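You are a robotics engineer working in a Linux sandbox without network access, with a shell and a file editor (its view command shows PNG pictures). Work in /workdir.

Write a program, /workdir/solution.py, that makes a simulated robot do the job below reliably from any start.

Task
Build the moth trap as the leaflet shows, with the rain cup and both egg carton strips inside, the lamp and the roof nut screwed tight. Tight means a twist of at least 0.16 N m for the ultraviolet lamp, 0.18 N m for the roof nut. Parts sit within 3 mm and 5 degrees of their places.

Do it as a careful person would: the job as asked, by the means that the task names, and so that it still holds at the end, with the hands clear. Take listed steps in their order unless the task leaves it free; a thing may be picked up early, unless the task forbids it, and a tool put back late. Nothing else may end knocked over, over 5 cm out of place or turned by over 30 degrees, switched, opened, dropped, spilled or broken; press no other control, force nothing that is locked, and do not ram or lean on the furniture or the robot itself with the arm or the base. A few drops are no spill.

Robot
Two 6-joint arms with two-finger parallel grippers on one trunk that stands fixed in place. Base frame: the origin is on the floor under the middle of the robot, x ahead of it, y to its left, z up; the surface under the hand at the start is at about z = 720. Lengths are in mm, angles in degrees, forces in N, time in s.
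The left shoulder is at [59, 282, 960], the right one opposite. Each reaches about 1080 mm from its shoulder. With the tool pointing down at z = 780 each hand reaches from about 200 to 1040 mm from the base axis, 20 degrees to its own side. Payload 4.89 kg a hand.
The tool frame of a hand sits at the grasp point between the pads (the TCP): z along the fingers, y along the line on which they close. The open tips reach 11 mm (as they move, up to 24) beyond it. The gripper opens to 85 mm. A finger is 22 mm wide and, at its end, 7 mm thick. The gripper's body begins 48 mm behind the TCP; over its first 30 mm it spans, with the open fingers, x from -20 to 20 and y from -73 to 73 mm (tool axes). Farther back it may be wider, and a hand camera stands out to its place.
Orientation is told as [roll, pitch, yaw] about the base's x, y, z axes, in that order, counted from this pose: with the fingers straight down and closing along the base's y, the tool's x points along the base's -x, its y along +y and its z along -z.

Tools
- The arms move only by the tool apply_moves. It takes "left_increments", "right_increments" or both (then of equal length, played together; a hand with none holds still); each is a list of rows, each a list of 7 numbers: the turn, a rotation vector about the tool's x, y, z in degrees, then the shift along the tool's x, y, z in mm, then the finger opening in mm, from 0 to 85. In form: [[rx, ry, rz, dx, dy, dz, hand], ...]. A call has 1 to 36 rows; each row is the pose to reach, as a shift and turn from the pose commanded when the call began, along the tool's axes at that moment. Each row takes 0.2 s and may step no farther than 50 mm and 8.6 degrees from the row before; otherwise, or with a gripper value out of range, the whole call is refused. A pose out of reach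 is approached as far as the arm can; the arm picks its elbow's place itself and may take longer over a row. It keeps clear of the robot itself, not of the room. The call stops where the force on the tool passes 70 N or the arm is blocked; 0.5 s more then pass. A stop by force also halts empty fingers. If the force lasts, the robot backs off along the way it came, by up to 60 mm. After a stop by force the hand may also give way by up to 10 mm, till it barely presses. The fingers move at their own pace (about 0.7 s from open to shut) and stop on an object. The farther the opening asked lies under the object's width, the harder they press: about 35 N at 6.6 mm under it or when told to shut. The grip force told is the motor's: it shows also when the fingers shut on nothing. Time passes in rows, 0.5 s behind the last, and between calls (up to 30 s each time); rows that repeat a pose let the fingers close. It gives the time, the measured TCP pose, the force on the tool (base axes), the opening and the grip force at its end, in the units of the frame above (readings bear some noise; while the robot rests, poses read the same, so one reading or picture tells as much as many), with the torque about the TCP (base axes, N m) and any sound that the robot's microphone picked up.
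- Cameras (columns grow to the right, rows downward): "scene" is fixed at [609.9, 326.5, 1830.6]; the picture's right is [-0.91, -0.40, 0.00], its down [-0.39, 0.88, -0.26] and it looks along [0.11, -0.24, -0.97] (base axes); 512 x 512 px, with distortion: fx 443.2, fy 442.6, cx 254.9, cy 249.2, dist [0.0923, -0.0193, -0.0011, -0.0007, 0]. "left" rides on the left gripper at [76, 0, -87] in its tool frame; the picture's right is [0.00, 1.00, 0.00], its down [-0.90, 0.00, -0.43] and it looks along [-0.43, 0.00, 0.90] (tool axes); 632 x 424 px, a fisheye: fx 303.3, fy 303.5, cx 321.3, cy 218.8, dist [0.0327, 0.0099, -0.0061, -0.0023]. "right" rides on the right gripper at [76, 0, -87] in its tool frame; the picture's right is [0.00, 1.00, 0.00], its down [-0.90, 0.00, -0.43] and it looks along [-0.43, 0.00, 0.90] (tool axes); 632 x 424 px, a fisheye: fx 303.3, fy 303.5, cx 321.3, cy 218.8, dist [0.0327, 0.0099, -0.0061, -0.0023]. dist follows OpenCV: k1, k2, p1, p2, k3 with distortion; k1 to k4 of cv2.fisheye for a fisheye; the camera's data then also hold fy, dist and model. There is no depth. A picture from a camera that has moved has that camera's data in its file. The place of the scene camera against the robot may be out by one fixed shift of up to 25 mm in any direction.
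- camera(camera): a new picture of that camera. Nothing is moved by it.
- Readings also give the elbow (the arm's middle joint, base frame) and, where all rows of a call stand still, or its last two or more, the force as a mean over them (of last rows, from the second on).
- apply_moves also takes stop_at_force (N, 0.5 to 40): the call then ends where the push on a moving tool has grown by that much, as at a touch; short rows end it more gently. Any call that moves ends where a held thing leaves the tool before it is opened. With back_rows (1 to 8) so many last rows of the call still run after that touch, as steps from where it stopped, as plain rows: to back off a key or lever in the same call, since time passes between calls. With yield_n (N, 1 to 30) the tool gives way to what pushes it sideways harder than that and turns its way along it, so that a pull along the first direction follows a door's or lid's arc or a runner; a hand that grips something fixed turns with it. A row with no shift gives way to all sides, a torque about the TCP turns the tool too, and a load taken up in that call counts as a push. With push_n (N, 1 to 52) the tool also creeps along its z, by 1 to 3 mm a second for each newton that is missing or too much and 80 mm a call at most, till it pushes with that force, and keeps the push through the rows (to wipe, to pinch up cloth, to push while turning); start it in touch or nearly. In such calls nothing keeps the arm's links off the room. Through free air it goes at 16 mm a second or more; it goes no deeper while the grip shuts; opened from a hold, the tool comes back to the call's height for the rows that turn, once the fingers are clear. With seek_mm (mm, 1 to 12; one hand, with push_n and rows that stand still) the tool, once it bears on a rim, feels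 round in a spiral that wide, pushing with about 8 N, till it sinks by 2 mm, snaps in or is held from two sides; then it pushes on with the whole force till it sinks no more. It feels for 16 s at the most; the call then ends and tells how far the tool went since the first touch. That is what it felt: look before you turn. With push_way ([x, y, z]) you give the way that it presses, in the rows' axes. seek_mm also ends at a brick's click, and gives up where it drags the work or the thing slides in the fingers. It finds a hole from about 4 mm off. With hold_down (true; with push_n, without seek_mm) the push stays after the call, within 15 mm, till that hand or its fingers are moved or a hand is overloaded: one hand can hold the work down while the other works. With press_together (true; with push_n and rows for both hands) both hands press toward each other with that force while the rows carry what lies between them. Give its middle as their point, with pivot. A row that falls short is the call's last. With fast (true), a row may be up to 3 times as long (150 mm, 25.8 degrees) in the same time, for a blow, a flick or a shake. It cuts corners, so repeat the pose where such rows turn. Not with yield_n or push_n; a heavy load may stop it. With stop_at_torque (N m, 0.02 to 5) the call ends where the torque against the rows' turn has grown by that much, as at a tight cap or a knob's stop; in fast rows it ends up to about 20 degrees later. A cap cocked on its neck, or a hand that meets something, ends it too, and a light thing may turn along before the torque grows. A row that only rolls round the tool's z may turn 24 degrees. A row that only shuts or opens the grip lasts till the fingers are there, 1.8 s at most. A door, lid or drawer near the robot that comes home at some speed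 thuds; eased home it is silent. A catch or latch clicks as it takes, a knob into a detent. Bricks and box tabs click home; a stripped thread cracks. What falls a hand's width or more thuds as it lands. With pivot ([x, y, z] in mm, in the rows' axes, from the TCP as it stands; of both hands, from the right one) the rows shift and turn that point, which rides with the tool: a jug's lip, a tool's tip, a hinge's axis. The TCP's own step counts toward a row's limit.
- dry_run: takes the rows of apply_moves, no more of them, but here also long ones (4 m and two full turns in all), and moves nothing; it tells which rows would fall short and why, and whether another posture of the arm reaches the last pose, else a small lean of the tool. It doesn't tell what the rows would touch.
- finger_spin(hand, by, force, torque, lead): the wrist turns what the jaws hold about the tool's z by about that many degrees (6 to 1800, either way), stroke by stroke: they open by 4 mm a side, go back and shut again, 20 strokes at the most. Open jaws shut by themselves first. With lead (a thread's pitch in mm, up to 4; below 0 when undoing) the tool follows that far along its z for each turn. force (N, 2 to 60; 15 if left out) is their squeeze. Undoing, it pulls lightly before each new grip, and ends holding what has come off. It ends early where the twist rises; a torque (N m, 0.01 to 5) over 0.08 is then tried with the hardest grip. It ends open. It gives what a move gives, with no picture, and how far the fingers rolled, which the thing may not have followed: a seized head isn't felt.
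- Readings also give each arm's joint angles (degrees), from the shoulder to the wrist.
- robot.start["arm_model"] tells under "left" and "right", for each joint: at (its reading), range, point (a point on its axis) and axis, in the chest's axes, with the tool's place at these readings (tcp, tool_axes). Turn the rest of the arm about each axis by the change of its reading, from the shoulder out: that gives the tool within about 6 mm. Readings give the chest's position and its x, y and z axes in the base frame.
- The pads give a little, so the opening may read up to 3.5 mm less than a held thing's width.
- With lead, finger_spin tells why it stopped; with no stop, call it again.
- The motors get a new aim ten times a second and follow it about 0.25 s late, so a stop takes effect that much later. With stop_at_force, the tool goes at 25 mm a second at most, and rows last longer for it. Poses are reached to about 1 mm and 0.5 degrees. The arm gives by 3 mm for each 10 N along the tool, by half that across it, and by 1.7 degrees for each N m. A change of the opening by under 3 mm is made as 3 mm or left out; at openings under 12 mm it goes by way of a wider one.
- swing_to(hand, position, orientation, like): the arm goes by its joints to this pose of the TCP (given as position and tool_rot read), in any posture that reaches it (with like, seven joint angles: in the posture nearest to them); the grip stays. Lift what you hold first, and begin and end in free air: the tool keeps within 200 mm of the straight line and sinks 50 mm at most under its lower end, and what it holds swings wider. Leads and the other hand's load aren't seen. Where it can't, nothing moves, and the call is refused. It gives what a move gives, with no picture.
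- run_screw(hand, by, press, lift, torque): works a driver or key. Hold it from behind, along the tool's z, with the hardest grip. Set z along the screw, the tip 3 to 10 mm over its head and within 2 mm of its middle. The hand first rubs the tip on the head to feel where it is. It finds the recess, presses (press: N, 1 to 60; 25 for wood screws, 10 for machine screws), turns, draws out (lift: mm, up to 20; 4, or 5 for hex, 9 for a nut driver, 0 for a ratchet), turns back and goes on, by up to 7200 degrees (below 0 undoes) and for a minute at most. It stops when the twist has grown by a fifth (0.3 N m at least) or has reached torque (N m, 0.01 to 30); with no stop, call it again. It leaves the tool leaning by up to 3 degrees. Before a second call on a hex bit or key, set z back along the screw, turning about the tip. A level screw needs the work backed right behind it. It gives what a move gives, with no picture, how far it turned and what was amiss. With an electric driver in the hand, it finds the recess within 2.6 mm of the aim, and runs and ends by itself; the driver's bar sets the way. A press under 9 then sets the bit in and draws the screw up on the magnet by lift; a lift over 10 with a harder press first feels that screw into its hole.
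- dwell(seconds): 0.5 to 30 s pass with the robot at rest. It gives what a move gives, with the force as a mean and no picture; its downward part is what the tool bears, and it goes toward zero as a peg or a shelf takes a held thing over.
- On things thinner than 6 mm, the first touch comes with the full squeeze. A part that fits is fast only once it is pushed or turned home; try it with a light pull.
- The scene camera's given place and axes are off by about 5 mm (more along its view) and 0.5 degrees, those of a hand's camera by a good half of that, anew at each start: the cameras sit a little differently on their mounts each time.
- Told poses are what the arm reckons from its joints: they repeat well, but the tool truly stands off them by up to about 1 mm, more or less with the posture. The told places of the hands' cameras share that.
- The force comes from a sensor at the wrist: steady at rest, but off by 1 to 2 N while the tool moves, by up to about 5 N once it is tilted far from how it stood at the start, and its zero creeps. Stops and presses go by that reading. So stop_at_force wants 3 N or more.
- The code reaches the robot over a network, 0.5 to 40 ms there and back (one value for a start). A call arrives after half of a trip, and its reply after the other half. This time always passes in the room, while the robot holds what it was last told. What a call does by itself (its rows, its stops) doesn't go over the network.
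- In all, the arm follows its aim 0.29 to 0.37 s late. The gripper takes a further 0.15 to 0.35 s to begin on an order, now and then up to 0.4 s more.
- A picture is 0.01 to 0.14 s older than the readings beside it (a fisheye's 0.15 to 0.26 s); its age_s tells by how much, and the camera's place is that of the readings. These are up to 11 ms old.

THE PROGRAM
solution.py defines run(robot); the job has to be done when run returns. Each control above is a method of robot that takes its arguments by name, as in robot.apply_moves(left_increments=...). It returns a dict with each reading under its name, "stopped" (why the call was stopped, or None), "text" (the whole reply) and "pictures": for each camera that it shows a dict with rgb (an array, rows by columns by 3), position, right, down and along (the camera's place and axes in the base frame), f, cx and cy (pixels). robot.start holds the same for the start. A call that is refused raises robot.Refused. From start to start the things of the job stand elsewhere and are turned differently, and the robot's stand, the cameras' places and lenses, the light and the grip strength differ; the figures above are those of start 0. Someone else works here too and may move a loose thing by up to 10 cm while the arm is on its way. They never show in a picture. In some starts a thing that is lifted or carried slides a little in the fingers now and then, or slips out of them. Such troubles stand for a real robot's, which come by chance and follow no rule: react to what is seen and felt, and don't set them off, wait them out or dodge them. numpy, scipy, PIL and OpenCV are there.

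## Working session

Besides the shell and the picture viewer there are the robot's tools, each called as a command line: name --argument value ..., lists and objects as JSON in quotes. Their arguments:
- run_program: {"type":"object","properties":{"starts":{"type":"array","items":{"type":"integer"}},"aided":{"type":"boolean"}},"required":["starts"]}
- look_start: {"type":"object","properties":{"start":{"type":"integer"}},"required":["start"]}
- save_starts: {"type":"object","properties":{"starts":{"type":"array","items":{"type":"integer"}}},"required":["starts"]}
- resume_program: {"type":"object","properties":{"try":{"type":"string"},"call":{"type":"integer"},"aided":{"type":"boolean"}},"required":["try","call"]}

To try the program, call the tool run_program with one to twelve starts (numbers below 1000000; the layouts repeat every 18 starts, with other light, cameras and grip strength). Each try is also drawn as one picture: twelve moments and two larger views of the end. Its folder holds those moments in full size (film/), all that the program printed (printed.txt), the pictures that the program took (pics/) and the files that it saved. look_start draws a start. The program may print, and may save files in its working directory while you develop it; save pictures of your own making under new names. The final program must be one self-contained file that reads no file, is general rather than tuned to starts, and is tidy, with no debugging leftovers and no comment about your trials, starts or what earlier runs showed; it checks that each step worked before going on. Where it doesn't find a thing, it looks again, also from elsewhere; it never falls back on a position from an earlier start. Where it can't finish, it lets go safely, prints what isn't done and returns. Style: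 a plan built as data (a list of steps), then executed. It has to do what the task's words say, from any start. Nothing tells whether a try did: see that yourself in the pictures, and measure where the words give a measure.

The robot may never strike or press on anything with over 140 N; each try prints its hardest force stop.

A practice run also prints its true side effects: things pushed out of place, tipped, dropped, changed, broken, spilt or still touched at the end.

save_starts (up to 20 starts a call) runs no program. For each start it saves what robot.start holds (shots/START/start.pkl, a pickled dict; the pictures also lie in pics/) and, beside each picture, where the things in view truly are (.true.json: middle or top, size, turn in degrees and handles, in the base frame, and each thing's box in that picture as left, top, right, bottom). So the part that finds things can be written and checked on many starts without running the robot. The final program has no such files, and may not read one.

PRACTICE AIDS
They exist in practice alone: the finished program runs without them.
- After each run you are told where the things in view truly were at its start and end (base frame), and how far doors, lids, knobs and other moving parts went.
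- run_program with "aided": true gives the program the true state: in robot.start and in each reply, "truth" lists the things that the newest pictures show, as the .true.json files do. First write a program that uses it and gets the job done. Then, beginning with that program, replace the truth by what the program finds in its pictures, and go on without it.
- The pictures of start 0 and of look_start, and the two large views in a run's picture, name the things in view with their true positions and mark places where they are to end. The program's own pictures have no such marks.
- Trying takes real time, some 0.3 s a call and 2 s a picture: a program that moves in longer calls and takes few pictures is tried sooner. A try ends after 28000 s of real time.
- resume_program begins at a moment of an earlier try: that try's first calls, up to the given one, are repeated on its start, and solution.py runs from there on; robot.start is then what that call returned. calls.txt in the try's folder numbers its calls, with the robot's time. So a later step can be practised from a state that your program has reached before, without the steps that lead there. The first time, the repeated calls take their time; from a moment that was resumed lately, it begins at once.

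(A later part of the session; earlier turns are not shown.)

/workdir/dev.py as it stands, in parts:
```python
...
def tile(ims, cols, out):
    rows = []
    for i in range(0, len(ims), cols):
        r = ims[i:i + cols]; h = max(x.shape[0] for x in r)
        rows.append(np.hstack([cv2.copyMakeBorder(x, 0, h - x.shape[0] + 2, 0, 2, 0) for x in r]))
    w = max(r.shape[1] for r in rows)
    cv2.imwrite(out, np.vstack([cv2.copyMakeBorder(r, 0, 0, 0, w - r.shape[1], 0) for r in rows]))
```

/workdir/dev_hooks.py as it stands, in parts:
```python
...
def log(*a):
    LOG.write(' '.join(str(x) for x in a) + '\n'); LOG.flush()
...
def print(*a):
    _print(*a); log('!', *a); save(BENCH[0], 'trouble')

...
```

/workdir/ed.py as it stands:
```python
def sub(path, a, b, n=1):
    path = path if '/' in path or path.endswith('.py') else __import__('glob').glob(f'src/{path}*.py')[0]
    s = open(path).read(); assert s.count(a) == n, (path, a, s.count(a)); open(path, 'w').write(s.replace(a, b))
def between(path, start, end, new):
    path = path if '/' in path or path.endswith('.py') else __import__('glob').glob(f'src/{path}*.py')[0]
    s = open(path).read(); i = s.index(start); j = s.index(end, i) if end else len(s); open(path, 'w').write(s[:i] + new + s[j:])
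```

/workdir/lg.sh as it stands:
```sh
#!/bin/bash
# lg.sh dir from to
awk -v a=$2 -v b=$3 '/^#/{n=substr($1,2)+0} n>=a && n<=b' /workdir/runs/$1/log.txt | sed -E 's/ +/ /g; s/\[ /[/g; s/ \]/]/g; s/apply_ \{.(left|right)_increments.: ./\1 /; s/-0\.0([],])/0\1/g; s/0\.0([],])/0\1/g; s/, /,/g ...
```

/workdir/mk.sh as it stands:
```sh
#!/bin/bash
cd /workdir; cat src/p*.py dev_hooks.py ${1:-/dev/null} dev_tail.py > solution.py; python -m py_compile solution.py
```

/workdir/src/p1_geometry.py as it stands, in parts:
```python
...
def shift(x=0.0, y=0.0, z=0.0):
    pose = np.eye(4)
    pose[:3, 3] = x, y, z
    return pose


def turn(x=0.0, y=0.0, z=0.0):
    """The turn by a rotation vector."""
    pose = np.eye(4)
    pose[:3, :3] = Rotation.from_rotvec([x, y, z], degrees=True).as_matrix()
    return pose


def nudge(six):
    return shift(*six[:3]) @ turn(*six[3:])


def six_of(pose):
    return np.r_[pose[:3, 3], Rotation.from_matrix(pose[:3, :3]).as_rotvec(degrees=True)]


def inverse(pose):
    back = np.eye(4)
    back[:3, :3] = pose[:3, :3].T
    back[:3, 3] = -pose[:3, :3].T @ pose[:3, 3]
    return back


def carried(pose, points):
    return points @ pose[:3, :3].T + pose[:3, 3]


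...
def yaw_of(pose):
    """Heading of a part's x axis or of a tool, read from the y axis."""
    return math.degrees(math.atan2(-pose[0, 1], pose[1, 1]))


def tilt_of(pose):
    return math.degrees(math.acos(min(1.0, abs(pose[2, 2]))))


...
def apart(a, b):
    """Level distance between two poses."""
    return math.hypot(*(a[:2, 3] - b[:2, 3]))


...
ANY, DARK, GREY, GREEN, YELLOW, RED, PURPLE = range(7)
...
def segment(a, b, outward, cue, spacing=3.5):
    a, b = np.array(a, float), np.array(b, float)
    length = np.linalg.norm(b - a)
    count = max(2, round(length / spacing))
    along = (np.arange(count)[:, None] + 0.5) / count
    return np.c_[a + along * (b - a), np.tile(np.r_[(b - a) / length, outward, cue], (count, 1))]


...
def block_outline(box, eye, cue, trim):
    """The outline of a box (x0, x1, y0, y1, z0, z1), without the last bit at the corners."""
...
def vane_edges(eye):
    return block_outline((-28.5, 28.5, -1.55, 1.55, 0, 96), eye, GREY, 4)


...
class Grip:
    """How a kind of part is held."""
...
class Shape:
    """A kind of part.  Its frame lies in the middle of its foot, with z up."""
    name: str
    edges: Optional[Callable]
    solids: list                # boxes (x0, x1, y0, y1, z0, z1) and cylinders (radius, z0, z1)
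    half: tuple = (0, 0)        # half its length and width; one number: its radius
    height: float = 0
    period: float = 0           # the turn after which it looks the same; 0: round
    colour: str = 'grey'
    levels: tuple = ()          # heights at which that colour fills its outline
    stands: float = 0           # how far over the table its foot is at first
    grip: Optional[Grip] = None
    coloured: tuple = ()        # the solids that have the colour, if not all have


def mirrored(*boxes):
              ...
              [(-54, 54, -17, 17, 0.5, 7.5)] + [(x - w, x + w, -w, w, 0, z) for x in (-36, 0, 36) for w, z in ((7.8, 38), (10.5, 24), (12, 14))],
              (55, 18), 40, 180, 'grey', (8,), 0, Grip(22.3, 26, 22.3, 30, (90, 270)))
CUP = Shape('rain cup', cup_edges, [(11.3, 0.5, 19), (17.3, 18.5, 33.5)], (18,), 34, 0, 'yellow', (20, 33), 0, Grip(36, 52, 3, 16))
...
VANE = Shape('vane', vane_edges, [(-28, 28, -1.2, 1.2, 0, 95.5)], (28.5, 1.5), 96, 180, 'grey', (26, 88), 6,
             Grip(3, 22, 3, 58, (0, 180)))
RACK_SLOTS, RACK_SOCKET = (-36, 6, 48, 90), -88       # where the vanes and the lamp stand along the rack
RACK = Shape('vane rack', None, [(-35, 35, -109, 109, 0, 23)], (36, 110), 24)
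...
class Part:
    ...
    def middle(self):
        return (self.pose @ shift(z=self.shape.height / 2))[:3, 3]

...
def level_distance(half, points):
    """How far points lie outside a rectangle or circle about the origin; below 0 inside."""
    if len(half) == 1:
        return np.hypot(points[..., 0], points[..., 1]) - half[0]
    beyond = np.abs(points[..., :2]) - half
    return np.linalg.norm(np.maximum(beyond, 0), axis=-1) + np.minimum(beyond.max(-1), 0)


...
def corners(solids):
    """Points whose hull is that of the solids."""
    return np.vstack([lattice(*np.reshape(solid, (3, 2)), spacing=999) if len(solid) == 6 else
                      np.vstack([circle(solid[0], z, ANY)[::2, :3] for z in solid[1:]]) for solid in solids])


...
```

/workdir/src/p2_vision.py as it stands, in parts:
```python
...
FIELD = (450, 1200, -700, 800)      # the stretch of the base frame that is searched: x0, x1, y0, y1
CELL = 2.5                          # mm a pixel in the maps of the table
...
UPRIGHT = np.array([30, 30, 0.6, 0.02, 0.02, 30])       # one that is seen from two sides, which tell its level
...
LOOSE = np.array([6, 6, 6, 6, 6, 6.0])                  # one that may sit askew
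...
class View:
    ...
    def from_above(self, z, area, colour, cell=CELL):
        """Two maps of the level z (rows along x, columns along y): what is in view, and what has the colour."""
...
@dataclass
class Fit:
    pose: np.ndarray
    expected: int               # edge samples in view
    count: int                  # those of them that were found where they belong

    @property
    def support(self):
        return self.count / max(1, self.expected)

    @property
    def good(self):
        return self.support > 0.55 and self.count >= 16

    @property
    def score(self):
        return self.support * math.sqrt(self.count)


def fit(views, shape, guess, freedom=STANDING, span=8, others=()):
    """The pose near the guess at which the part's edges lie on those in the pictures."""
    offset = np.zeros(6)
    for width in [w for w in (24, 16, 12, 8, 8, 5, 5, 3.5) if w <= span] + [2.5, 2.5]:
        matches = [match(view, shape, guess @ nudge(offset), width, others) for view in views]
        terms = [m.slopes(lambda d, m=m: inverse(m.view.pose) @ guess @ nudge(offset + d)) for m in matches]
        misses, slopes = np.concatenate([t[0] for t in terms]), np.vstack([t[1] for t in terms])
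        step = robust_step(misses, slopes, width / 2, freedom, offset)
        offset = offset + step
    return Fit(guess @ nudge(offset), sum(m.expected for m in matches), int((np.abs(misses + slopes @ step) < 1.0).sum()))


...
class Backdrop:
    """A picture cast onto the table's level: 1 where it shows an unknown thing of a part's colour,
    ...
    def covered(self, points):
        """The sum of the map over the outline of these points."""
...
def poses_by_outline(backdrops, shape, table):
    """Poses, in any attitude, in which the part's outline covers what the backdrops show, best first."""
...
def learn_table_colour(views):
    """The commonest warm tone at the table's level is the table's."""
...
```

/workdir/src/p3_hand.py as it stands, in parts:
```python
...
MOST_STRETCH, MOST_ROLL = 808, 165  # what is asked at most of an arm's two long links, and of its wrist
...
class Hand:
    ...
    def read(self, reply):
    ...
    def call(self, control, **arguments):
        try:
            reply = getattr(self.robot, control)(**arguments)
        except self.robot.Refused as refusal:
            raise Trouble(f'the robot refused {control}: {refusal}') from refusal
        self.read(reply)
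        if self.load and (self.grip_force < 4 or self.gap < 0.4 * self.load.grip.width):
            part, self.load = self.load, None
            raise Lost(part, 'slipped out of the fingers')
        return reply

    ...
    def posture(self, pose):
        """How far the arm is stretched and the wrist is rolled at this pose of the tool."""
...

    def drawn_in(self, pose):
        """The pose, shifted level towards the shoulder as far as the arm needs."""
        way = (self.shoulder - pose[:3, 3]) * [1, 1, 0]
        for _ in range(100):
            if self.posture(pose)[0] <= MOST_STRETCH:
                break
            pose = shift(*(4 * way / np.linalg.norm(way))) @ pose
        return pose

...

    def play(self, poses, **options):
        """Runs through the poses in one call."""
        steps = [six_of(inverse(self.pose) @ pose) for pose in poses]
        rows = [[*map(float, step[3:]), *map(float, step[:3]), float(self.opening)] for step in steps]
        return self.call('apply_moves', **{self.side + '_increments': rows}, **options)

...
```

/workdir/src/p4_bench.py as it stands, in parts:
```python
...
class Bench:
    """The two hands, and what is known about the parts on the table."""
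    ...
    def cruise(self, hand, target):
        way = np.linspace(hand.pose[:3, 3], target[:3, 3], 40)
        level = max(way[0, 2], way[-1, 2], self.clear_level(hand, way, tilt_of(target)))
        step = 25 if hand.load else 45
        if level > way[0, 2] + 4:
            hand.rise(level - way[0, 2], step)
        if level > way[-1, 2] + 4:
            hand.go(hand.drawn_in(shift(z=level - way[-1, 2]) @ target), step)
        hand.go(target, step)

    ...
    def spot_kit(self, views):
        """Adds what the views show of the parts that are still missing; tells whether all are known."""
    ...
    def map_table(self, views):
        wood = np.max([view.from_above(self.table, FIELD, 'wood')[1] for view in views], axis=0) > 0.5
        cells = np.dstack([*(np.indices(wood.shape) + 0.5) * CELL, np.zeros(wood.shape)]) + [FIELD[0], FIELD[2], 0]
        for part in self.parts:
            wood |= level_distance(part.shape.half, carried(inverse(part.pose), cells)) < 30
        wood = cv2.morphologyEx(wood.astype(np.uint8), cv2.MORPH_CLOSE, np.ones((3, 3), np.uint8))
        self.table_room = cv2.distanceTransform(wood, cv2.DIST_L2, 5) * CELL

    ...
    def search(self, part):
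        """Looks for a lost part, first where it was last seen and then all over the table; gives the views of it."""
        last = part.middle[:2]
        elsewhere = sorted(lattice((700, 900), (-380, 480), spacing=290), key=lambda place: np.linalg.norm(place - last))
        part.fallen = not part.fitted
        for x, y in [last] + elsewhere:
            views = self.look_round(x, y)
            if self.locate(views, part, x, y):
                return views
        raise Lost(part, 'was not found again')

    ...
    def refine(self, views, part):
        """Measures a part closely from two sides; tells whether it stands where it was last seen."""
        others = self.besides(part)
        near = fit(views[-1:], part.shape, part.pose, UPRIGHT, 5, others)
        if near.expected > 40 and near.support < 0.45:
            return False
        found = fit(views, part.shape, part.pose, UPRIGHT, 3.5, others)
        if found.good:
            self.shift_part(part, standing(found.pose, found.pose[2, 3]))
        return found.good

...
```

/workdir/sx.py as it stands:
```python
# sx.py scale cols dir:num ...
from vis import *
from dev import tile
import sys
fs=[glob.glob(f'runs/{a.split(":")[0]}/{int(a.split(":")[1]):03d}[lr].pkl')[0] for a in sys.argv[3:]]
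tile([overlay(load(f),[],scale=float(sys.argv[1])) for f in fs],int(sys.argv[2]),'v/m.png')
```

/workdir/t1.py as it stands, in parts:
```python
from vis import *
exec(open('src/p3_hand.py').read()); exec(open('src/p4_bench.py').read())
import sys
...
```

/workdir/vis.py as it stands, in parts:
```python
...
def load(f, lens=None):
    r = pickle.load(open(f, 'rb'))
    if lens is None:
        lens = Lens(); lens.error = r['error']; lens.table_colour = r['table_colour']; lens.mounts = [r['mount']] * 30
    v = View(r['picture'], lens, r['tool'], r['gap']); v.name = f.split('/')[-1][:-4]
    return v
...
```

```bash
cd /workdir && for d in runs/02[4-8]_*; do awk -v d=${d#runs/} '/ look /{n=$3} /fit (follow|refine)/{split($4,a,/[s\/]/); if(a[2]+0<0.62) print d, n, $2,$3,$4, $0 ~ /d\[/ ? substr($0,index($0,"d[")) : ""}' $d/log.txt; done | sed -E 's/ +/ /g' | cut -c1-110
```

```text
024_start0 095r refine1 strip s0.53/81 d[-0.1 -0.4 0.7 -0. 0. 0. ]
024_start1 046r refine1 cup s0.16/13 d[ 0. 0.2 -0.1 -0. 0. 0. ]
024_start1 049r follow1 cup s0.00/0 d[0. 0. 0. 0. 0. 0.]
024_start1 091r refine1 tub s0.55/51 d[ 0.4 -1.2 -0.9 -0. 0. -0.2]
024_start2 029r refine1 tub s0.03/6 d[1.8 1.4 0. 0. 0. 7.2]
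024_start2 032r follow1 tub s0.16/29 d[-5.5 -3.4 -0. 0. 0. -0.5]
024_start2 096r refine1 tub s0.51/47 d[ 0.7 -1.6 -0.1 0. 0. -0.1]
024_start4 051r refine1 cup s0.00/0 d[0. 0. 0. 0. 0. 0.]
024_start4 054r follow1 cup s0.00/0 d[0. 0. 0. 0. 0. 0.]
024_start4 085r refine1 strip s0.59/82 d[ 0.4 0.5 0.3 -0. 0. -0.6]
024_start4 096r refine1 tub s0.61/57 d[ 0.2 -0.9 0.6 0. 0. 0. ]
026_start30 081l refine1 strip s0.10/14 d[1.1 0.4 0. 0. 0. 0.8]
026_start30 084l follow1 strip s0.20/28 d[-4. 2.4 0.1 -0. -0. -1.3]
026_start30 104l refine1 tub s0.58/54 d[ 0.2 -1.7 -0.5 0. 0. 0. ]
026_start31 100r refine1 strip s0.61/83 d[ 0. -1.3 0.1 -0. 0. -2.5]
026_start31 286l follow1 vane s0.61/34 d[ 0.2 -0.2 0.1 0. 0. 0.2]
026_start33 189l follow1 vane s0.57/33 d[-0.4 0.9 0.2 0. -0. -0.4]
026_start34 031l refine1 strip s0.56/77 d[ 0.4 0.8 0.7 -0. -0. -0.1]
026_start34 071r refine1 cup s0.04/3 d[ 0.6 -1.4 0. -0. -0. -0. ]
026_start34 074r follow1 cup s0.01/1 d[-0.3 0.3 -0. -0. -0. 0. ]
026_start34 236l follow1 vane s0.57/33 d[ 0.8 -0.5 0.2 0. 0. 0.7]
026_start35 105r refine1 strip s0.60/83 d[0.4 0.2 0.7 0. 0. 0. ]
026_start36 028l follow1 strip s0.53/74 d[-0.8 -0.6 0.2 -0. 0. -0.8]
026_start36 033l refine1 strip s0.56/77 d[-0.6 -0.2 -0.4 -0. -0. -1.5]
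026_start36 046l follow1 strip s0.60/89 d[-0.3 -0. 0.3 0. 0. 0.1]
026_start37 081r refine1 tub s0.53/50 d[-0. -0.6 -0.1 0. 0. -0.1]
026_start37 216l follow1 vane s0.55/32 d[ 0.3 -1.2 0.4 0. 0. 0.3]
026_start37 243l follow1 vane s0.60/35 d[-0.2 -1. 0.3 0. 0. 0.3]
027_start10 029r refine1 cup s0.00/0 d[0. 0. 0. 0. 0. 0.]
027_start10 032r follow1 cup s0.00/0 d[0. 0. 0. 0. 0. 0.]
027_start10 127l refine1 vane s0.59/46 d[-9.7 -0.4 0. -0. 0. 0.1]
027_start10 177l refine1 vane s0.58/45 d[-10.6 -0. 0. 0. 0. -0.2]
027_start11 080r refine1 strip s0.05/7 d[-0. -1.7 -0. -0. 0. -0.5]
027_start11 083r follow1 strip s0.00/0 d[0. 0. 0. 0. 0. 0.]
027_start15 079l refine2 strip s0.61/189 d[ 0.1 0.5 -0.2 0. -0. -0.8]
027_start17 079r refine1 strip s0.52/71 d[ 0.9 0.2 1.4 0. 0. -0.3]
027_start17 116l follow1 vane s0.60/35 d[ 2. -0.5 0.2 0. -0. 1. ]
027_start17 141l follow1 vane s0.60/35 d[ 1.2 -0.1 0.2 0. 0. 0.9]
028_start10 378l follow1 vane s0.32/25 d[ 8.8 -0.8 -0. 0. -0. -3.7]
028_start10 380l follow1 vane s0.14/11 d[ 0.7 -1.6 0. 0. -0. -3.2]
028_start15 096l refine1 strip s0.59/80 d[-0.3 -0.2 0.2 -0. -0. -1.3]
028_start15 096l refine2 strip s0.59/184 d[-0.1 -0.1 0.2 -0. -0. -1. ]
028_start17 087r refine1 strip s0.61/83 d[-0.1 -1.7 0.2 0. 0. -0.2]
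028_start17 125l follow1 vane s0.45/26 d[ 2.3 -0.9 0.1 -0. 0. 1.1]
```

```bash
cd /workdir && cat > g2.py <<'E'
from vis import *
import re,sys
S={s.name:s for s in list(globals().values()) if isinstance(s,Shape)}
BOX=(-28.5, 28.5, -1.55, 1.55, 0, 96)
def m0(eye): return block_outline(BOX, eye, GREY, 4)
def m1(eye):
    e=m0(eye); e[np.abs(e[:,5])>0.5,9]=ANY; return e
def m2(eye):
    e=m1(eye)
    if eye[2]>130 and abs(eye[1])>4:
        s=np.sign(eye[1]); e=np.vstack([e,segment((-24,s*1.55,96),(24,s*1.55,96),(0,s,0),GREY)])
    return e
def m3(eye):
    e=m0(eye)
    if eye[2]>130 and abs(eye[1])>4:
        s=np.sign(eye[1]); e=np.vstack([e,segment((-24,s*1.55,96),(24,s*1.55,96),(0,s,0),GREY)])
    return e
res={k:[] for k in range(4)}; ab={k:[] for k in range(4)}
for d in sorted(glob.glob('runs/02[5-8]_*')):
    F=pickle.load(open(d+'/fits.pkl','rb')); 
    states=sorted(int(re.findall(r'state_(\d+)',f)[0]) for f in glob.glob(d+'/state_*.pkl'))
    n=None
    for line in open(d+'/log.txt'):
        if ' look ' in line: n=line.split()[-1]
        if 'fit follow1 vane' in line:
            pose=[p for m,k,p in F if m==n and k=='vane'][0]
            if pose[2,3]>740: continue
            v=load(f'{d}/{n}.pkl'); st=pickle.load(open(f'{d}/state_{max(s for s in states if s<int(n[:3]))}.pkl','rb'))
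            parts=[Part(S[a],*r[:2]) for a,*r in st['parts']]
            others=[p for p in parts if apart(p.pose,pose)>8 or p.shape is not VANE]
            rack=[p for p in parts if p.shape is RACK][0]
            slots=[rack.pose@shift(0,y,6) for y in RACK_SLOTS]
            empty=[s for s in slots if min(apart(s,p.pose) for p in parts if p.shape is VANE)>10]
            for k,m in enumerate((m0,m1,m2,m3)):
                VANE.edges=m
                f=fit([v],VANE,pose@shift(1.5,-1),UPRIGHT,8,others); res[k].append((f.support,*six_of(inverse(pose)@f.pose)[[0,1,5]]))
                for s in empty: ab[k].append(fit([v],VANE,s,UPRIGHT,8,[p for p in parts]).support)
for k in res:
    r=np.array(res[k]); print(k,len(r),np.sort(r[:,0])[:10],'dev',np.abs(r[:,1:]).max(0),'absent',len(ab[k]),np.sort(ab[k])[-6:])
E
python g2.py
```

```text
0 59 [0.45 0.57 0.59 0.6  0.6  0.6  0.6  0.62 0.62 0.64] dev [0.03 0.18 0.1 ] absent 71 [0.36 0.38 0.38 0.38 0.38 0.39]
1 59 [0.88 0.88 0.9  0.9  0.9  0.9  0.91 0.91 0.91 0.91] dev [0.16 0.18 0.1 ] absent 71 [0.43 0.43 0.45 0.45 0.48 0.52]
2 59 [0.75 0.79 0.79 0.81 0.81 0.81 0.81 0.81 0.81 0.81] dev [0.17 0.18 0.1 ] absent 71 [0.43 0.44 0.46 0.46 0.46 0.51]
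3 59 [0.56 0.68 0.68 0.68 0.68 0.68 0.68 0.69 0.69 0.71] dev [0.04 0.22 0.1 ] absent 71 [0.31 0.31 0.31 0.37 0.37 0.44]
```

```bash
cd /workdir && ./lg.sh 028_start11 226 233 330 | grep -v truth; echo; ./lg.sh 028_start17 47 50 330| grep -v truth; python - <<'E'
import pickle
s=pickle.load(open('/workdir/shots/0/start.pkl','rb'))
for j in s['arm_model']['left']['joints'] if 'joints' in s['arm_model']['left'] else [s['arm_model']['left']]: print(j)
E
```

```text
#226 t460 right 2r [0,0,0,0,0,0,49.0]'} -> p[772.5 260.3 741.8] rot[-0.2 46.2 -167.4] F[1.2 -1.8 4.8] T[-0.08 -0.05 0.14] gap56.8 gf29.4 
#227 t462 right 7r [0,0,0,21.7,-0.1,-20.8,49.0]','stop_at_force': 40} -> p[772.6 260.2 767.6] rot[0. 45.5 -167.2] F[1.8 -0.5 -2.7] T[0. -0.09 0.12] gap56.8 gf29.2 
#228 t463 right 2r [0.1,0.7,0.1,2.9,-0.1,-3.0,49.0]','stop_at_force': 40} -> p[772.3 260.3 771.5] rot[-0.2 46.2 -167.4] F[1.8 -0.7 -2.5] T[0.04 -0.06 0.14] gap56.8 gf29.1 
#229 t465 right 8r [0,0,0,111.4,-0.4,-106.8,49.0]'} -> p[772.6 260.1 926.3] rot[-0.2 46.2 -167.4] F[1.3 0.2 -2.7] T[-0.06 -0.16 0.03] gap56.8 gf29.7 
#230 t467 right 26r [-2.5,-62.2,111.9,-57.4,-85.0,-58.8,49.0]'} -> p[752.3 271.4 925.3] rot[-0.4 29.7 173.2] F[0.7 -0.7 -1.5] T[0.01 -0.02 0.07] gap56.8 gf29.1 right hand out of reach,approached as far as the arm can: row 6 (row 6: joint 3 at its end (1 is at the shoulder); short by 6.0 mm and 7.0 degrees)
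#231 t468 right 21r [10.6,-58.9,88.6,-73.1,-44.1,-41.9,49.0]'} -> p[751. 270.5 925.5] rot[-0.6 29.2 172.6] F[0.9 0.1 -1.9] T[-0.1 -0.02 0.] gap56.8 gf29.0 right hand out of reach,approached as far as the arm can: row 1 (row 1: joint 3 at its end (1 is at the shoulder); short by 4.0 mm and 5.0 degrees)
! retrieve: the right arm fell short of its aim
===== trouble state 231
#232 t469 right 21r [10.8,-58.5,88.0,-72.9,-44.4,-40.6,49.0]'} -> p[750. 270.1 925.3] rot[-0.8 28.7 172.] F[0.6 0.4 -1.4] T[-0.13 -0.02 -0.02] gap56.8 gf28.5 right hand out of reach,approached as far as the arm can: row 1 (row 1: joint 3 at its end (1 is at the shoulder); short by 4.0 mm and 5.0 degrees)
#233 t470 right 21r [10.9,-58.2,87.3,-72.8,-44.2,-39.8,49.0]'} -> p[748.6 269.6 925.3] rot[-0.9 28.2 171.5] F[0.5 -0.5 -1.2] T[-0.01 0. 0.04] gap56.8 gf29.6 right hand out of reach,approached as far as the arm can: row 1 (row 1: joint 3 at its end (1 is at the shoulder); short by 4.0 mm and 5.0 degrees)
! retrieve: the right arm fell short of its aim
===== trouble state 233
! RESULT vane False

#47 t102 left 27r [51.7,4.2,-164.8,-50,-26.1,0.2,85.0]'} -> p[837.9 19.8 918.8] rot[0.7 7. -58.4] F[0.8 -0.3 -0.5] T[0.04 0.15 0.] gap85.3 gf0.1 left hand out of reach,approached as far as the arm can: row 6 (row 6: joint 3 at its end (1 is at the shoulder); short by 2.0 mm and 3.0 degrees)
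#48 t103 left 22r [49.4,14.5,-127.6,-20.2,-39.3,-3.6,85.0]'} -> p[835.2 19.5 918.3] rot[0.6 7.5 -55.] F[0.8 0. -0.3] T[-0.01 0.16 0.] gap85.3 gf0.0 left hand out of reach,approached as far as the arm can: row 1 (row 1: joint 3 at its end (1 is at the shoulder); short by 2.0 mm and 3.0 degrees)
! retrieve: the left arm fell short of its aim
===== trouble state 48
#49 t104 left 4r [0,0,0,51.9,-19.4,-96.0,85.0]'} -> p[796.2 40.4 1020.] rot[0.6 7.6 -55.] F[0.5 -0.5 -0.3] T[0.09 0.07 -0.01] gap85.3 gf0.1 
#50 t108 left 14r [4.2,-6.7,-55.0,552.9,3.8,73.8,85.0]'} -> p[480.1 499.5 1018.6] rot[-0.2 -0.3 -0.1] F[0.7 -0.2 -0.5] T[0.01 0.11 0.] gap85.3 gf0.0 
{'at': [0.55, 1.2, 0.0, 102.38, 103.6, 90.0, 0.53], 'range': [[-170.0, 170.0], [-95.0, 112.0], [0.0, 0.0], [2.0, 164.0], [-66.0, 273.0], [-170.0, 170.0], [-175.0, 175.0]], 'point': [[60.0, 420.0, 0.0], [58.7, 282.0, 0.0], [58.7, 282.0, 0.0], [68.8, 412.9, 424.9], [449.8, 409.2, 332.9], [448.6, 282.2, 332.9], [548.6, 281.3, 232.9]], 'axis': [[0.0, 0.0, -1.0], [0.0097, 1.0, 0.0], [0.0, 0.0, 0.0], [0.0097, 1.0, 0.0], [-0.0097, -1.0, 0.0], [1.0, -0.0097, 0.0002], [-0.0002, -0.0001, 1.0]], 'slides': [False, False, False, False, False, False, False], 'tcp': [548.7, 281.3, 90.8], 'tool_axes': [[-1.0, 0.0004, -0.0002], [0.0004, 1.0, 0.0001], [0.0002, 0.0001, -1.0]]}
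```

```bash
cd /workdir && cat ed.py && cat > e1.py <<'E'
from ed import *
sub('p1', """    return block_outline((-28.5, 28.5, -1.55, 1.55, 0, 96), eye, GREY, 4)
""", """    edges = block_outline((-28.5, 28.5, -1.55, 1.55, 0, 96), eye, GREY, 4)
    edges[edges[:, 5] != 0, 9] = ANY        # its faces may lie in shade
    return edges
""")
sub('p1', """    coloured: tuple = ()        # the solids that have the colour, if not all have
""", """    coloured: tuple = ()        # the solids that have the colour, if not all have
    proof: float = 0.55         # the share of its edges that a picture must show
""")
sub('p1', "Grip(22.3, 26, 22.3, 30, (90, 270)))", "Grip(22.3, 26, 22.3, 30, (90, 270)), proof=0.46)")
sub('p1', "Grip(3, 22, 3, 58, (0, 180)))", "Grip(3, 22, 3, 58, (0, 180)), proof=0.6)")
sub('p2', """class Fit:
    pose: np.ndarray
""", """class Fit:
    shape: Shape
    pose: np.ndarray
""")
sub('p2', "self.support > 0.55 and self.count >= 16", "self.support > self.shape.proof and self.count >= 16")
sub('p2', """    return Fit(guess @ nudge(offset), sum(m.expected for m in matches), int((np.abs(misses + slopes @ step) < 1.0).sum()))""",
"""    count = int((np.abs(misses + slopes @ step) < 1.0).sum())
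    return Fit(shape, guess @ nudge(offset), sum(m.expected for m in matches), count)""")
sub('p4', "near.support < 0.45:", "near.support < part.shape.proof - 0.12:")
between('p3', "    def drawn_in", "    def play", '''    def drawn_in(self, pose, most=MOST_STRETCH):
        """The pose, shifted level towards the shoulder as far as the arm needs."""
        way = (self.shoulder - pose[:3, 3]) * [1, 1, 0]
        for _ in range(100):
            if self.posture(pose)[0] <= most:
                break
            pose = shift(*(4 * way / np.linalg.norm(way))) @ pose
        return pose

    def path(self, target, step):
        """Poses on the way to the target: straight as far as the arm reaches, and turning as the wrist allows."""
        start = self.pose
        (stretch, roll), (last_stretch, last_roll) = self.posture(start), self.posture(target)
        swing = yaw_of(target) - yaw_of(start)
        swing += 360 * round((last_roll - roll - swing) / 360)
        lean, way = six_of(inverse(start) @ turn(z=-swing) @ target)[3:], target[:3, 3] - start[:3, 3]

        def pose_at(share):
            pose = turn(z=share * swing) @ start @ turn(*(share * lean))
            pose[:3, 3] = start[:3, 3] + share * way
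            return self.drawn_in(pose, max(MOST_STRETCH, stretch, last_stretch) + 2)
        count = max(1, math.ceil(np.linalg.norm(way) / step), math.ceil((abs(swing) + np.linalg.norm(lean)) / 8))
        for count in range(count, 4 * count, 2):
            poses = [pose_at(share) for share in np.arange(count + 1) / count]
            if np.linalg.norm(np.diff(np.array(poses)[:, :3, 3], axis=0), axis=1).max() < 49:
                break
        return poses[1:]

''')
sub('p3', """            part, self.load = self.load, None
            raise""", """            part, self.load = self.load, None
            part.fallen = True
            raise""")
sub('p4', """        way = np.linspace(hand.pose[:3, 3], target[:3, 3], 40)
""", """        way = np.array([hand.pose] + hand.path(target, 15))[:, :3, 3]
""")
sub('p4', """        part.fallen = not part.fitted
""", """        if not (part.fitted or part.fallen):
            part.origin, part.fallen = part.pose, True
""")
E
python e1.py && ./mk.sh && cat f1.py f2.py
```

```text
def sub(path, a, b, n=1):
    path = path if '/' in path or path.endswith('.py') else __import__('glob').glob(f'src/{path}*.py')[0]
    s = open(path).read(); assert s.count(a) == n, (path, a, s.count(a)); open(path, 'w').write(s.replace(a, b))
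def between(path, start, end, new):
    path = path if '/' in path or path.endswith('.py') else __import__('glob').glob(f'src/{path}*.py')[0]
    s = open(path).read(); i = s.index(start); j = s.index(end, i) if end else len(s); open(path, 'w').write(s[:i] + new + s[j:])
# f1.py dir:lastview ... : offline search for fallen parts
from vis import *
from dev import tile
import sys
S={s.name:s for s in list(globals().values()) if isinstance(s,Shape)}
ims=[]
for a in sys.argv[1:]:
    d,n=a.split(':'); n=int(n); st=pickle.load(open(f'runs/{d}/state_{n}.pkl','rb'))
    parts=[Part(S[n_],*r[:3]) for n_,*r in st['parts']]; part=[p for p in parts if p.lost][-1]; others=[p for p in parts if p is not part]
    fs=[f for f in sorted(glob.glob(f'runs/{d}/[0-9]*[lr].pkl')) if int(f[-8:-5])<=n][-3:]; views=[load(f) for f in fs]
    room=st['room']
    def bare(points):
        c=((points[:, :2] - [FIELD[0], FIELD[2]]) / CELL).astype(int).clip(0, np.array(room.shape) - 1); return room[c[:,0],c[:,1]]>2
    x,y=part.pose[:2,3]; area=(x-240,x+240,y-240,y+240); t0=time.time()
    B=[Backdrop(v,part.shape,st['table'],area,others,bare) for v in views]; t1=time.time()
    fits=sorted(detect_fallen(views,B,part.shape,st['table'],others),key=lambda f:-f.score)
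    if not fits: print(a,'none'); continue
    f=fits[0]; c=(f.pose@shift(z=part.shape.height/2))[:3,3]
    print(a,part.shape.name.split()[-1],f'{t1-t0:.1f}+{time.time()-t1:.1f}s',c.round(1),'tilt',round(math.degrees(math.acos(f.pose[2,2]))),[(round(g.support,2),g.count,round(math.degrees(math.acos(g.pose[2,2])))) for g in fits[:16:3]])
    for v in views:
        u=v.project(c[None])[0].clip(70,[562,354]); ims.append(overlay(v,[(part.shape,f.pose)],(u[0]-70,u[1]-70,u[0]+70,u[1]+70),1.75))
tile(ims,6,'v/m.png')
# f2.py dir:state : offline locate + grip choice
import pickle,sys,glob
exec(open('solution.py').read().replace("open('log.txt', 'w')","sys.stdout").replace("save(self, 'locate'); ","").replace("pickle.dump(FITS, open('fits.pkl', 'wb'))","0"))
class R: start=pickle.load(open('shots/8/start.pkl','rb'))
def load(f):
    r = pickle.load(open(f, 'rb')); lens = Lens(); lens.error = r['error']; lens.table_colour = r['table_colour']; lens.mounts = [r['mount']] * 30
    v = View(r['picture'], lens, r['tool'], r['gap']); v.name = f[-8:-4]; return v
tell=lambda *a:0
class Stop(Exception): pass
def shut_on_fallen(*a): raise Stop
for a in sys.argv[1:]:
    d,n=a.split(':'); b=Bench(R()); st=pickle.load(open(f'runs/{d}/state_{n}.pkl','rb'))
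    b.table,b.table_room=st['table'],st['room']; b.parts=[Part(SHAPES[k],*(r if len(r)==5 else (*r[:3],False,r[3]))) for k,*r in st['parts']]
    part=[p for p in b.parts if p.lost][-1]; part.fallen=not part.fitted
    views=[load(f) for f in [f for f in sorted(glob.glob(f'runs/{d}/[0-9]*[lr].pkl')) if int(f[-8:-5])<=int(n)][-3:]]
    _print(a)
    if b.locate(views,part,*part.middle[:2]) and part.fallen:
        try: stand_up(b,part,views)
        except (Stop,Trouble) as e: _print('  ->',e or 'go')
```

```bash
cd /workdir && python sx.py 0.75 3 028_start10:125 028_start10:127 028_start10:129 028_start15:152 028_start15:154 028_start15:156; ls runs/028_start10/1[23]*l.pkl runs/028_start15/15*l.pkl
```

```text
runs/028_start10/125l.pkl
runs/028_start10/127l.pkl
runs/028_start10/129l.pkl
runs/028_start10/131l.pkl
runs/028_start10/133l.pkl
runs/028_start10/135l.pkl
runs/028_start10/137l.pkl
runs/028_start10/139l.pkl
runs/028_start15/152l.pkl
runs/028_start15/154l.pkl
runs/028_start15/156l.pkl
runs/028_start15/158l.pkl
```

View /workdir/v/m.png

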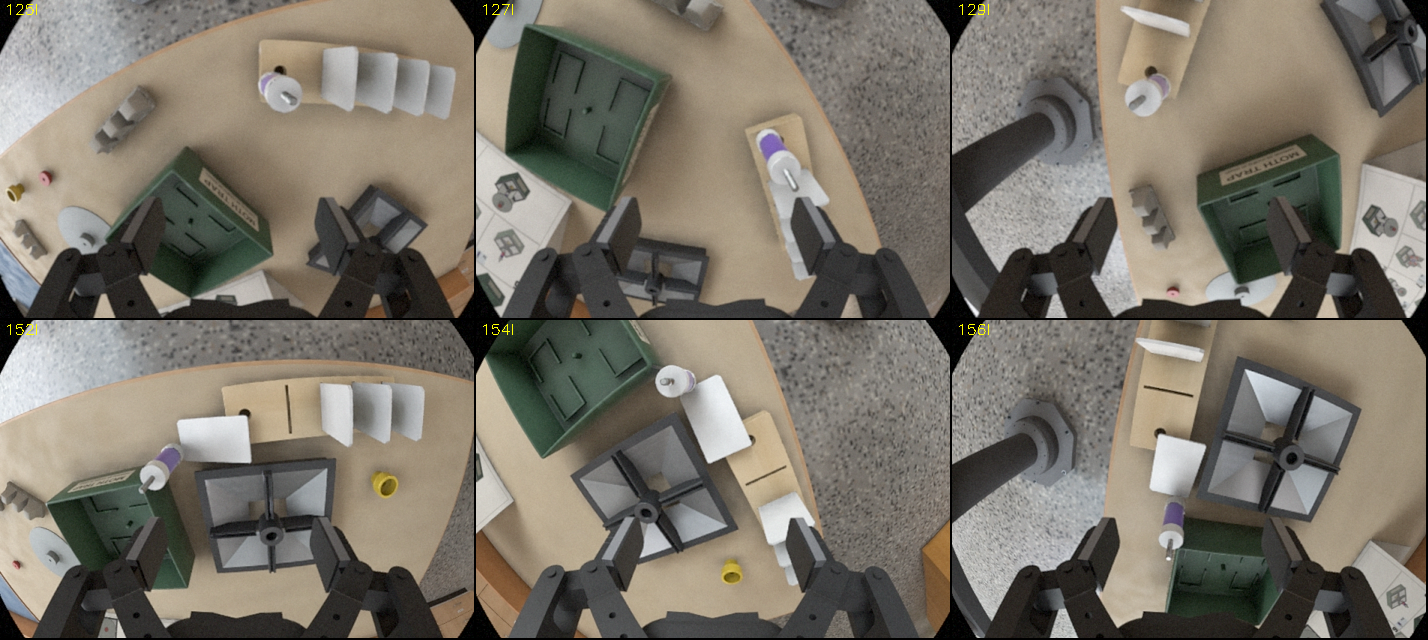

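```bash
cd /workdir && cat > g3.py <<'E'
from vis import *
import sys
S={s.name:s for s in list(globals().values()) if isinstance(s,Shape)}
for a in sys.argv[1:]:
    d,n=a.split(':'); n=int(n); st=pickle.load(open(f'runs/{d}/state_{n}.pkl','rb'))
    parts=[Part(S[n_],*r) for n_,*r in st['parts']]; part=[p for p in parts if p.lost][-1]; others=[p for p in parts if p is not part]
    fs=[f for f in sorted(glob.glob(f'runs/{d}/[0-9]*[lr].pkl')) if int(f[-8:-5])<=n][-3:]; views=[load(f) for f in fs]
    room=st['room']
    def bare(points):
        c=((points[:, :2] - [FIELD[0], FIELD[2]]) / CELL).astype(int).clip(0, np.array(room.shape) - 1); return room[c[:,0],c[:,1]]>2
    x,y=part.pose[:2,3]; area=(x-240,x+240,y-240,y+240); shape=part.shape
    B=[Backdrop(v,shape,st['table'],area,others,bare) for v in views]
    cv2.imwrite(f'v/b{n}.png',np.hstack([(b.map+1)*127 for b in B]))
    hull=corners(shape.coloured or shape.solids)
    print(a, 0.25 * np.prod(np.sort(np.ptp(hull, axis=0))[1:]) / Backdrop.CELL ** 2*3)
    for g in poses_by_outline(B,shape,st['table'])[:8]:
        r=fit(views,shape,g,2*LOOSE,8,others)
        print(' ',Part(shape,g).middle.round(),round(tilt_of(g)),round(sum(b.covered(carried(g,hull)) for b in B)),'->',Part(shape,r.pose).middle.round(),round(tilt_of(r.pose)),round(r.support,2),round(sum(b.covered(carried(r.pose,hull)) for b in B)))
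E
python g3.py 028_start10:129 028_start15:156; python -c "
import cv2,numpy as np
cv2.imwrite('/workdir/v/m.png',np.vstack([cv2.imread('/workdir/v/b129.png'),cv2.imread('/workdir/v/b156.png')]))"
```

```text
028_start10:129 574.3117316604555
  [656. 243. 780.] 12 736 -> [655. 241. 784.] 12 0.44 665
  [656. 244. 781.] 13 735 -> [656. 243. 779.] 13 0.39 723
  [655. 243. 780.] 11 733 -> [655. 241. 784.] 12 0.46 660
  [655. 248. 778.] 22 732 -> [655. 247. 779.] 27 0.27 677
  [655. 247. 779.] 19 729 -> [655. 245. 784.] 23 0.33 671
  [656. 252. 775.] 30 726 -> [657. 249. 777.] 32 0.25 674
  [654. 241. 761.] 72 715 -> [649. 243. 760.] 89 0.26 658
  [655. 246. 759.] 52 711 -> [654. 243. 775.] 55 0.24 621
028_start15:156 2567.04
  [636. 385. 886.] 86 25226 -> [635. 385. 887.] 81 0.32 25035
  [636. 386. 883.] 84 25222 -> [635. 384. 882.] 82 0.39 25034
  [636. 386. 883.] 85 25217 -> [634. 385. 880.] 85 0.4 24969
  [636. 387. 885.] 83 25217 -> [637. 389. 887.] 84 0.42 25127
  [637. 385. 885.] 86 25202 -> [635. 385. 882.] 83 0.4 25013
  [636. 386. 882.] 85 25151 -> [635. 384. 880.] 85 0.31 24973
  [634. 382. 876.] 88 24908 -> [635. 383. 877.] 87 0.32 24871
  [635. 369. 883.] 82 24873 -> [636. 370. 884.] 83 0.38 24513[ WARN:0@0.702] global loadsave.cpp:1063 imwrite_ Unsupported depth image for selected encoder is fallbacked to CV_8U.
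```

View /workdir/v/m.png

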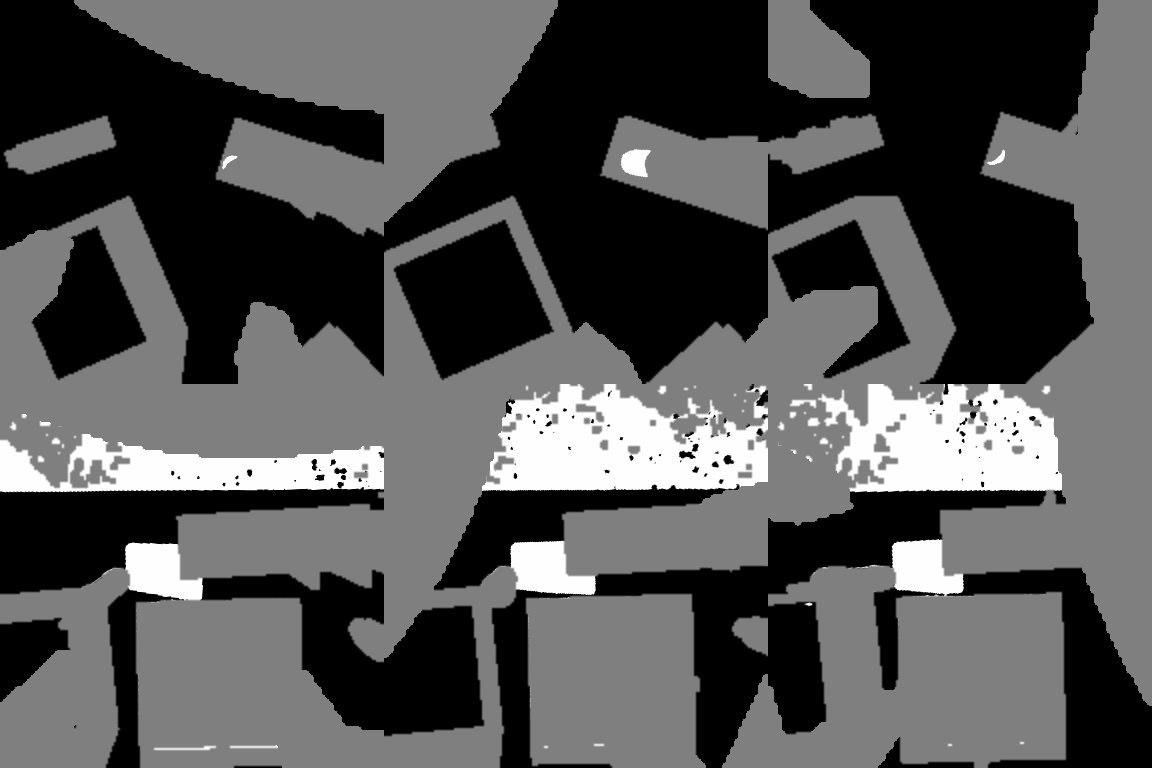

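```bash
cd /workdir && cat > g4.py <<'E'
from vis import *
from dev import tile
ims=[]
for d in sorted(glob.glob('runs/02[5-8]_*')):
    st=pickle.load(open(glob.glob(d+'/state_*.pkl')[0],'rb'))
    im=cv2.cvtColor((st['room'].clip(0,30)*6+70*(st['room']>0)).astype(np.uint8)[::-1,::-1],cv2.COLOR_GRAY2BGR); im=cv2.resize(im,None,fx=.5,fy=.5,interpolation=cv2.INTER_AREA)
    cv2.putText(im,d[5:],(4,14),0,.45,(0,255,255),1); ims.append(im)
tile(ims,4,'v/m.png')
E
python g4.py
```

```text
(no output)
```

View /workdir/v/m.png

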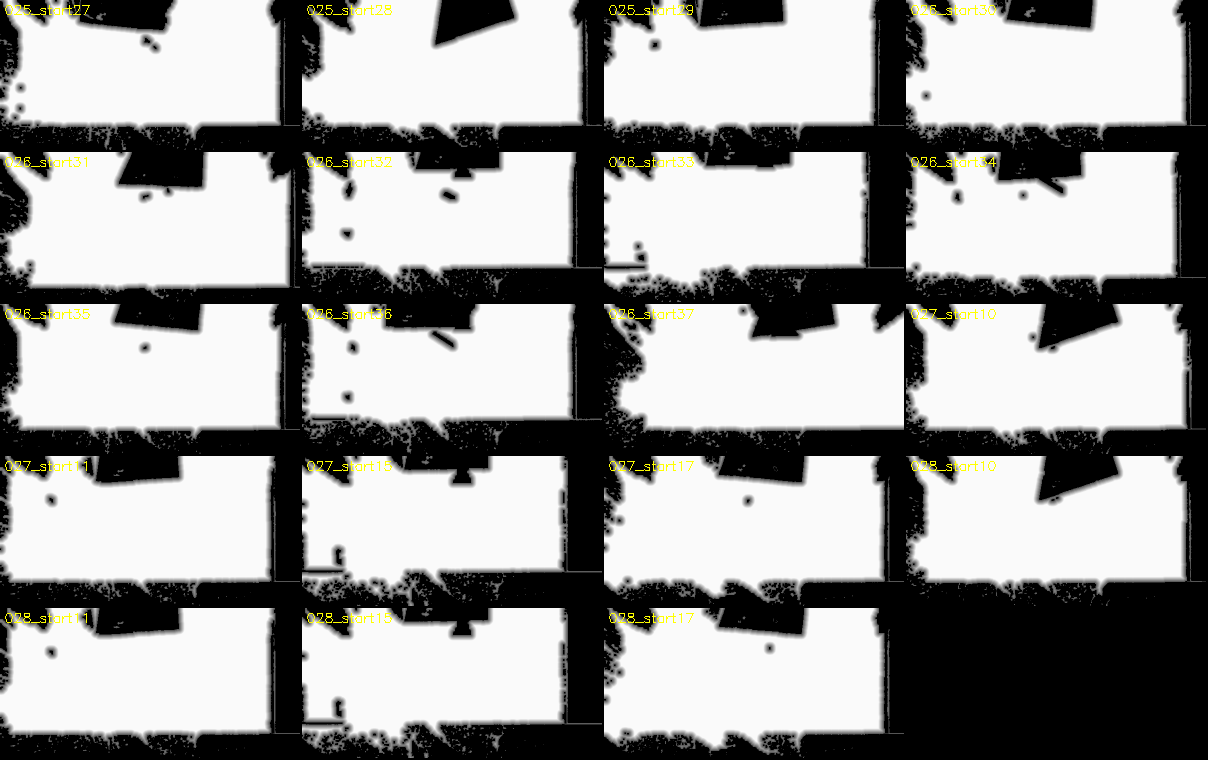

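```bash
cd /workdir && cat > e2.py <<'E'
from ed import *
between('p4', "    def map_table", "    def on_table", '''    def map_table(self, views):
        """Maps the bare table: the largest smooth patch of its colour, with the gaps that the parts leave in it."""
        square = np.ones((9, 9), np.uint8)
        wood = np.max([cv2.morphologyEx(np.uint8(view.from_above(self.table, FIELD, 'wood')[1] > 0.5), cv2.MORPH_OPEN, square)
                       for view in views], axis=0)
        _, patches, sizes, _ = cv2.connectedComponentsWithStats(wood, connectivity=4)
        wood = np.uint8(patches == 1 + sizes[1:, cv2.CC_STAT_AREA].argmax())
        top = cv2.fillConvexPoly(np.zeros_like(wood), cv2.convexHull(cv2.findNonZero(wood)), 1)
        cells = np.dstack([*(np.indices(wood.shape) + 0.5) * CELL, np.zeros(wood.shape)]) + [FIELD[0], FIELD[2], 0]
        for part in self.parts:
            wood |= top & (level_distance(part.shape.half, carried(inverse(part.pose), cells)) < 35)
        self.table_room = cv2.distanceTransform(cv2.morphologyEx(wood, cv2.MORPH_CLOSE, square), cv2.DIST_L2, 5) * CELL

''')
E
python e2.py; cat > g4.py <<'E'
from vis import *
from dev import tile
exec(open('src/p3_hand.py').read() if glob.glob('src/p3_hand.py') else ''); exec(open('src/p4_bench.py').read())
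import re
S={s.name:s for s in list(globals().values()) if isinstance(s,Shape)}
ims=[]
for d in sorted(glob.glob('runs/02[5-8]_*')):
    n=min(int(re.findall(r'state_(\d+)',f)[0]) for f in glob.glob(d+'/state_*.pkl'))
    st=pickle.load(open(f'{d}/state_{n}.pkl','rb'))
    views=[load(f) for f in sorted(glob.glob(d+'/[0-9]*[lr].pkl'))[:8]]
    for side in 'lr': learn_table_colour([v for v in views if v.name[-1]==side]); 
    for v in views: v.lens.table_colour=[w for w in views if w.name[-1]==v.name[-1]][0].lens.table_colour
    b=Bench.__new__(Bench); b.table=st['table']; b.parts=[Part(S[a],r[0]) for a,*r in st['parts']]
    b.map_table(views); r=b.table_room
    im=cv2.cvtColor((r.clip(0,30)*6+70*(r>0)).astype(np.uint8)[::-1,::-1],cv2.COLOR_GRAY2BGR); im=cv2.resize(im,None,fx=.5,fy=.5,interpolation=cv2.INTER_AREA)
    cv2.putText(im,d[5:],(4,14),0,.45,(0,255,255),1); ims.append(im)
tile(ims,4,'v/m.png')
E
python g4.py
```

```text
(no output)
```

View /workdir/v/m.png

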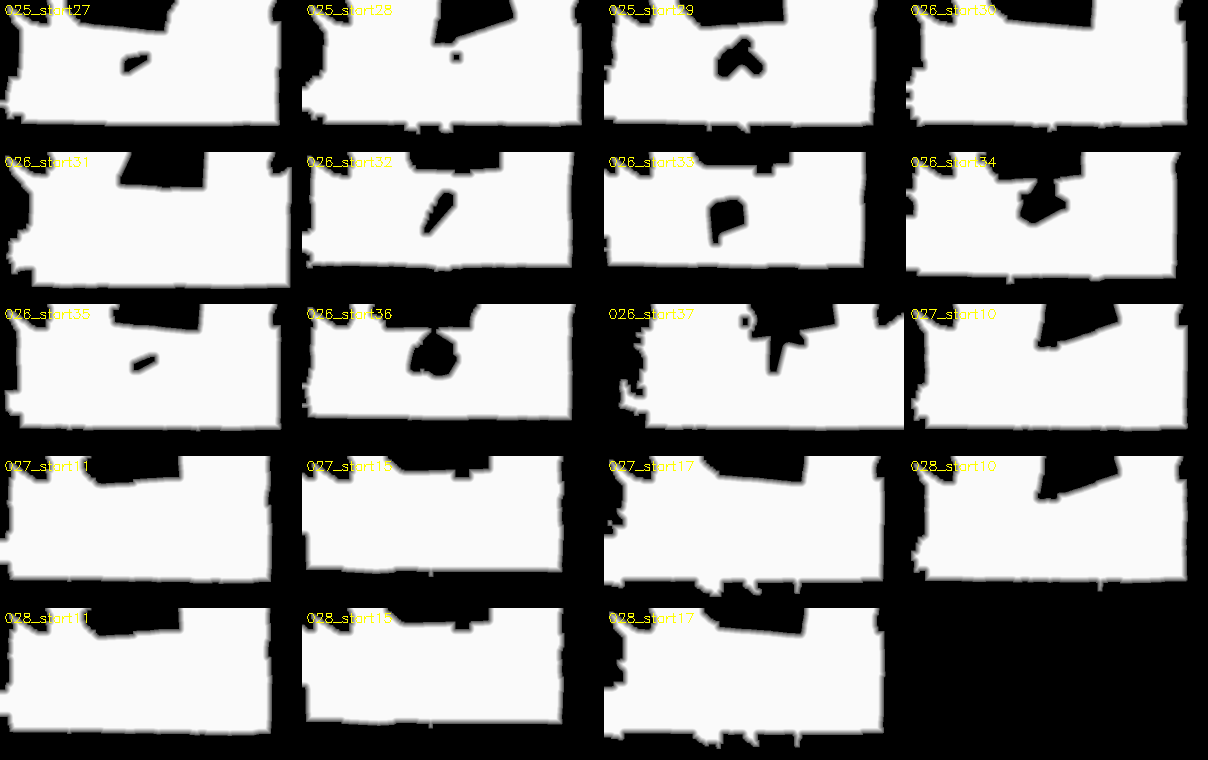

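```bash
cd /workdir && cat > e2.py <<'E'
from ed import *
between('p4', "    def map_table", "    def on_table", '''    def map_table(self, views):
        """Maps the table: the wide, smooth stretch of its colour, with the gaps that the parts leave in it."""
        speck, bulge = np.ones((9, 9), np.uint8), np.ones((61, 61), np.uint8)
        masks = [np.uint8(view.from_above(self.table, FIELD, 'wood')[1] > 0.5) for view in views]
        wood = np.max([cv2.morphologyEx(mask, cv2.MORPH_OPEN, speck) for mask in masks], axis=0)
        cells = np.dstack([*(np.indices(wood.shape) + 0.5) * CELL, np.zeros(wood.shape)]) + [FIELD[0], FIELD[2], 0]
        for part in self.parts:
            wood |= level_distance(part.shape.half, carried(inverse(part.pose), cells)) < 15 + 0.25 * part.shape.height
        wood = cv2.morphologyEx(cv2.morphologyEx(wood, cv2.MORPH_CLOSE, speck), cv2.MORPH_OPEN, bulge)
        self.table_room = cv2.distanceTransform(wood, cv2.DIST_L2, 5) * CELL

''')
sub('g4.py', "    b.map_table(views)", "    b.parts=[]\n    b.spot_kit(views); b.map_table(views)")
sub('g4.py', "b=Bench.__new__(Bench);", "b=Bench.__new__(Bench); b.hands=[];")
E
python e2.py; python g4.py
```

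```text
(no output)
```

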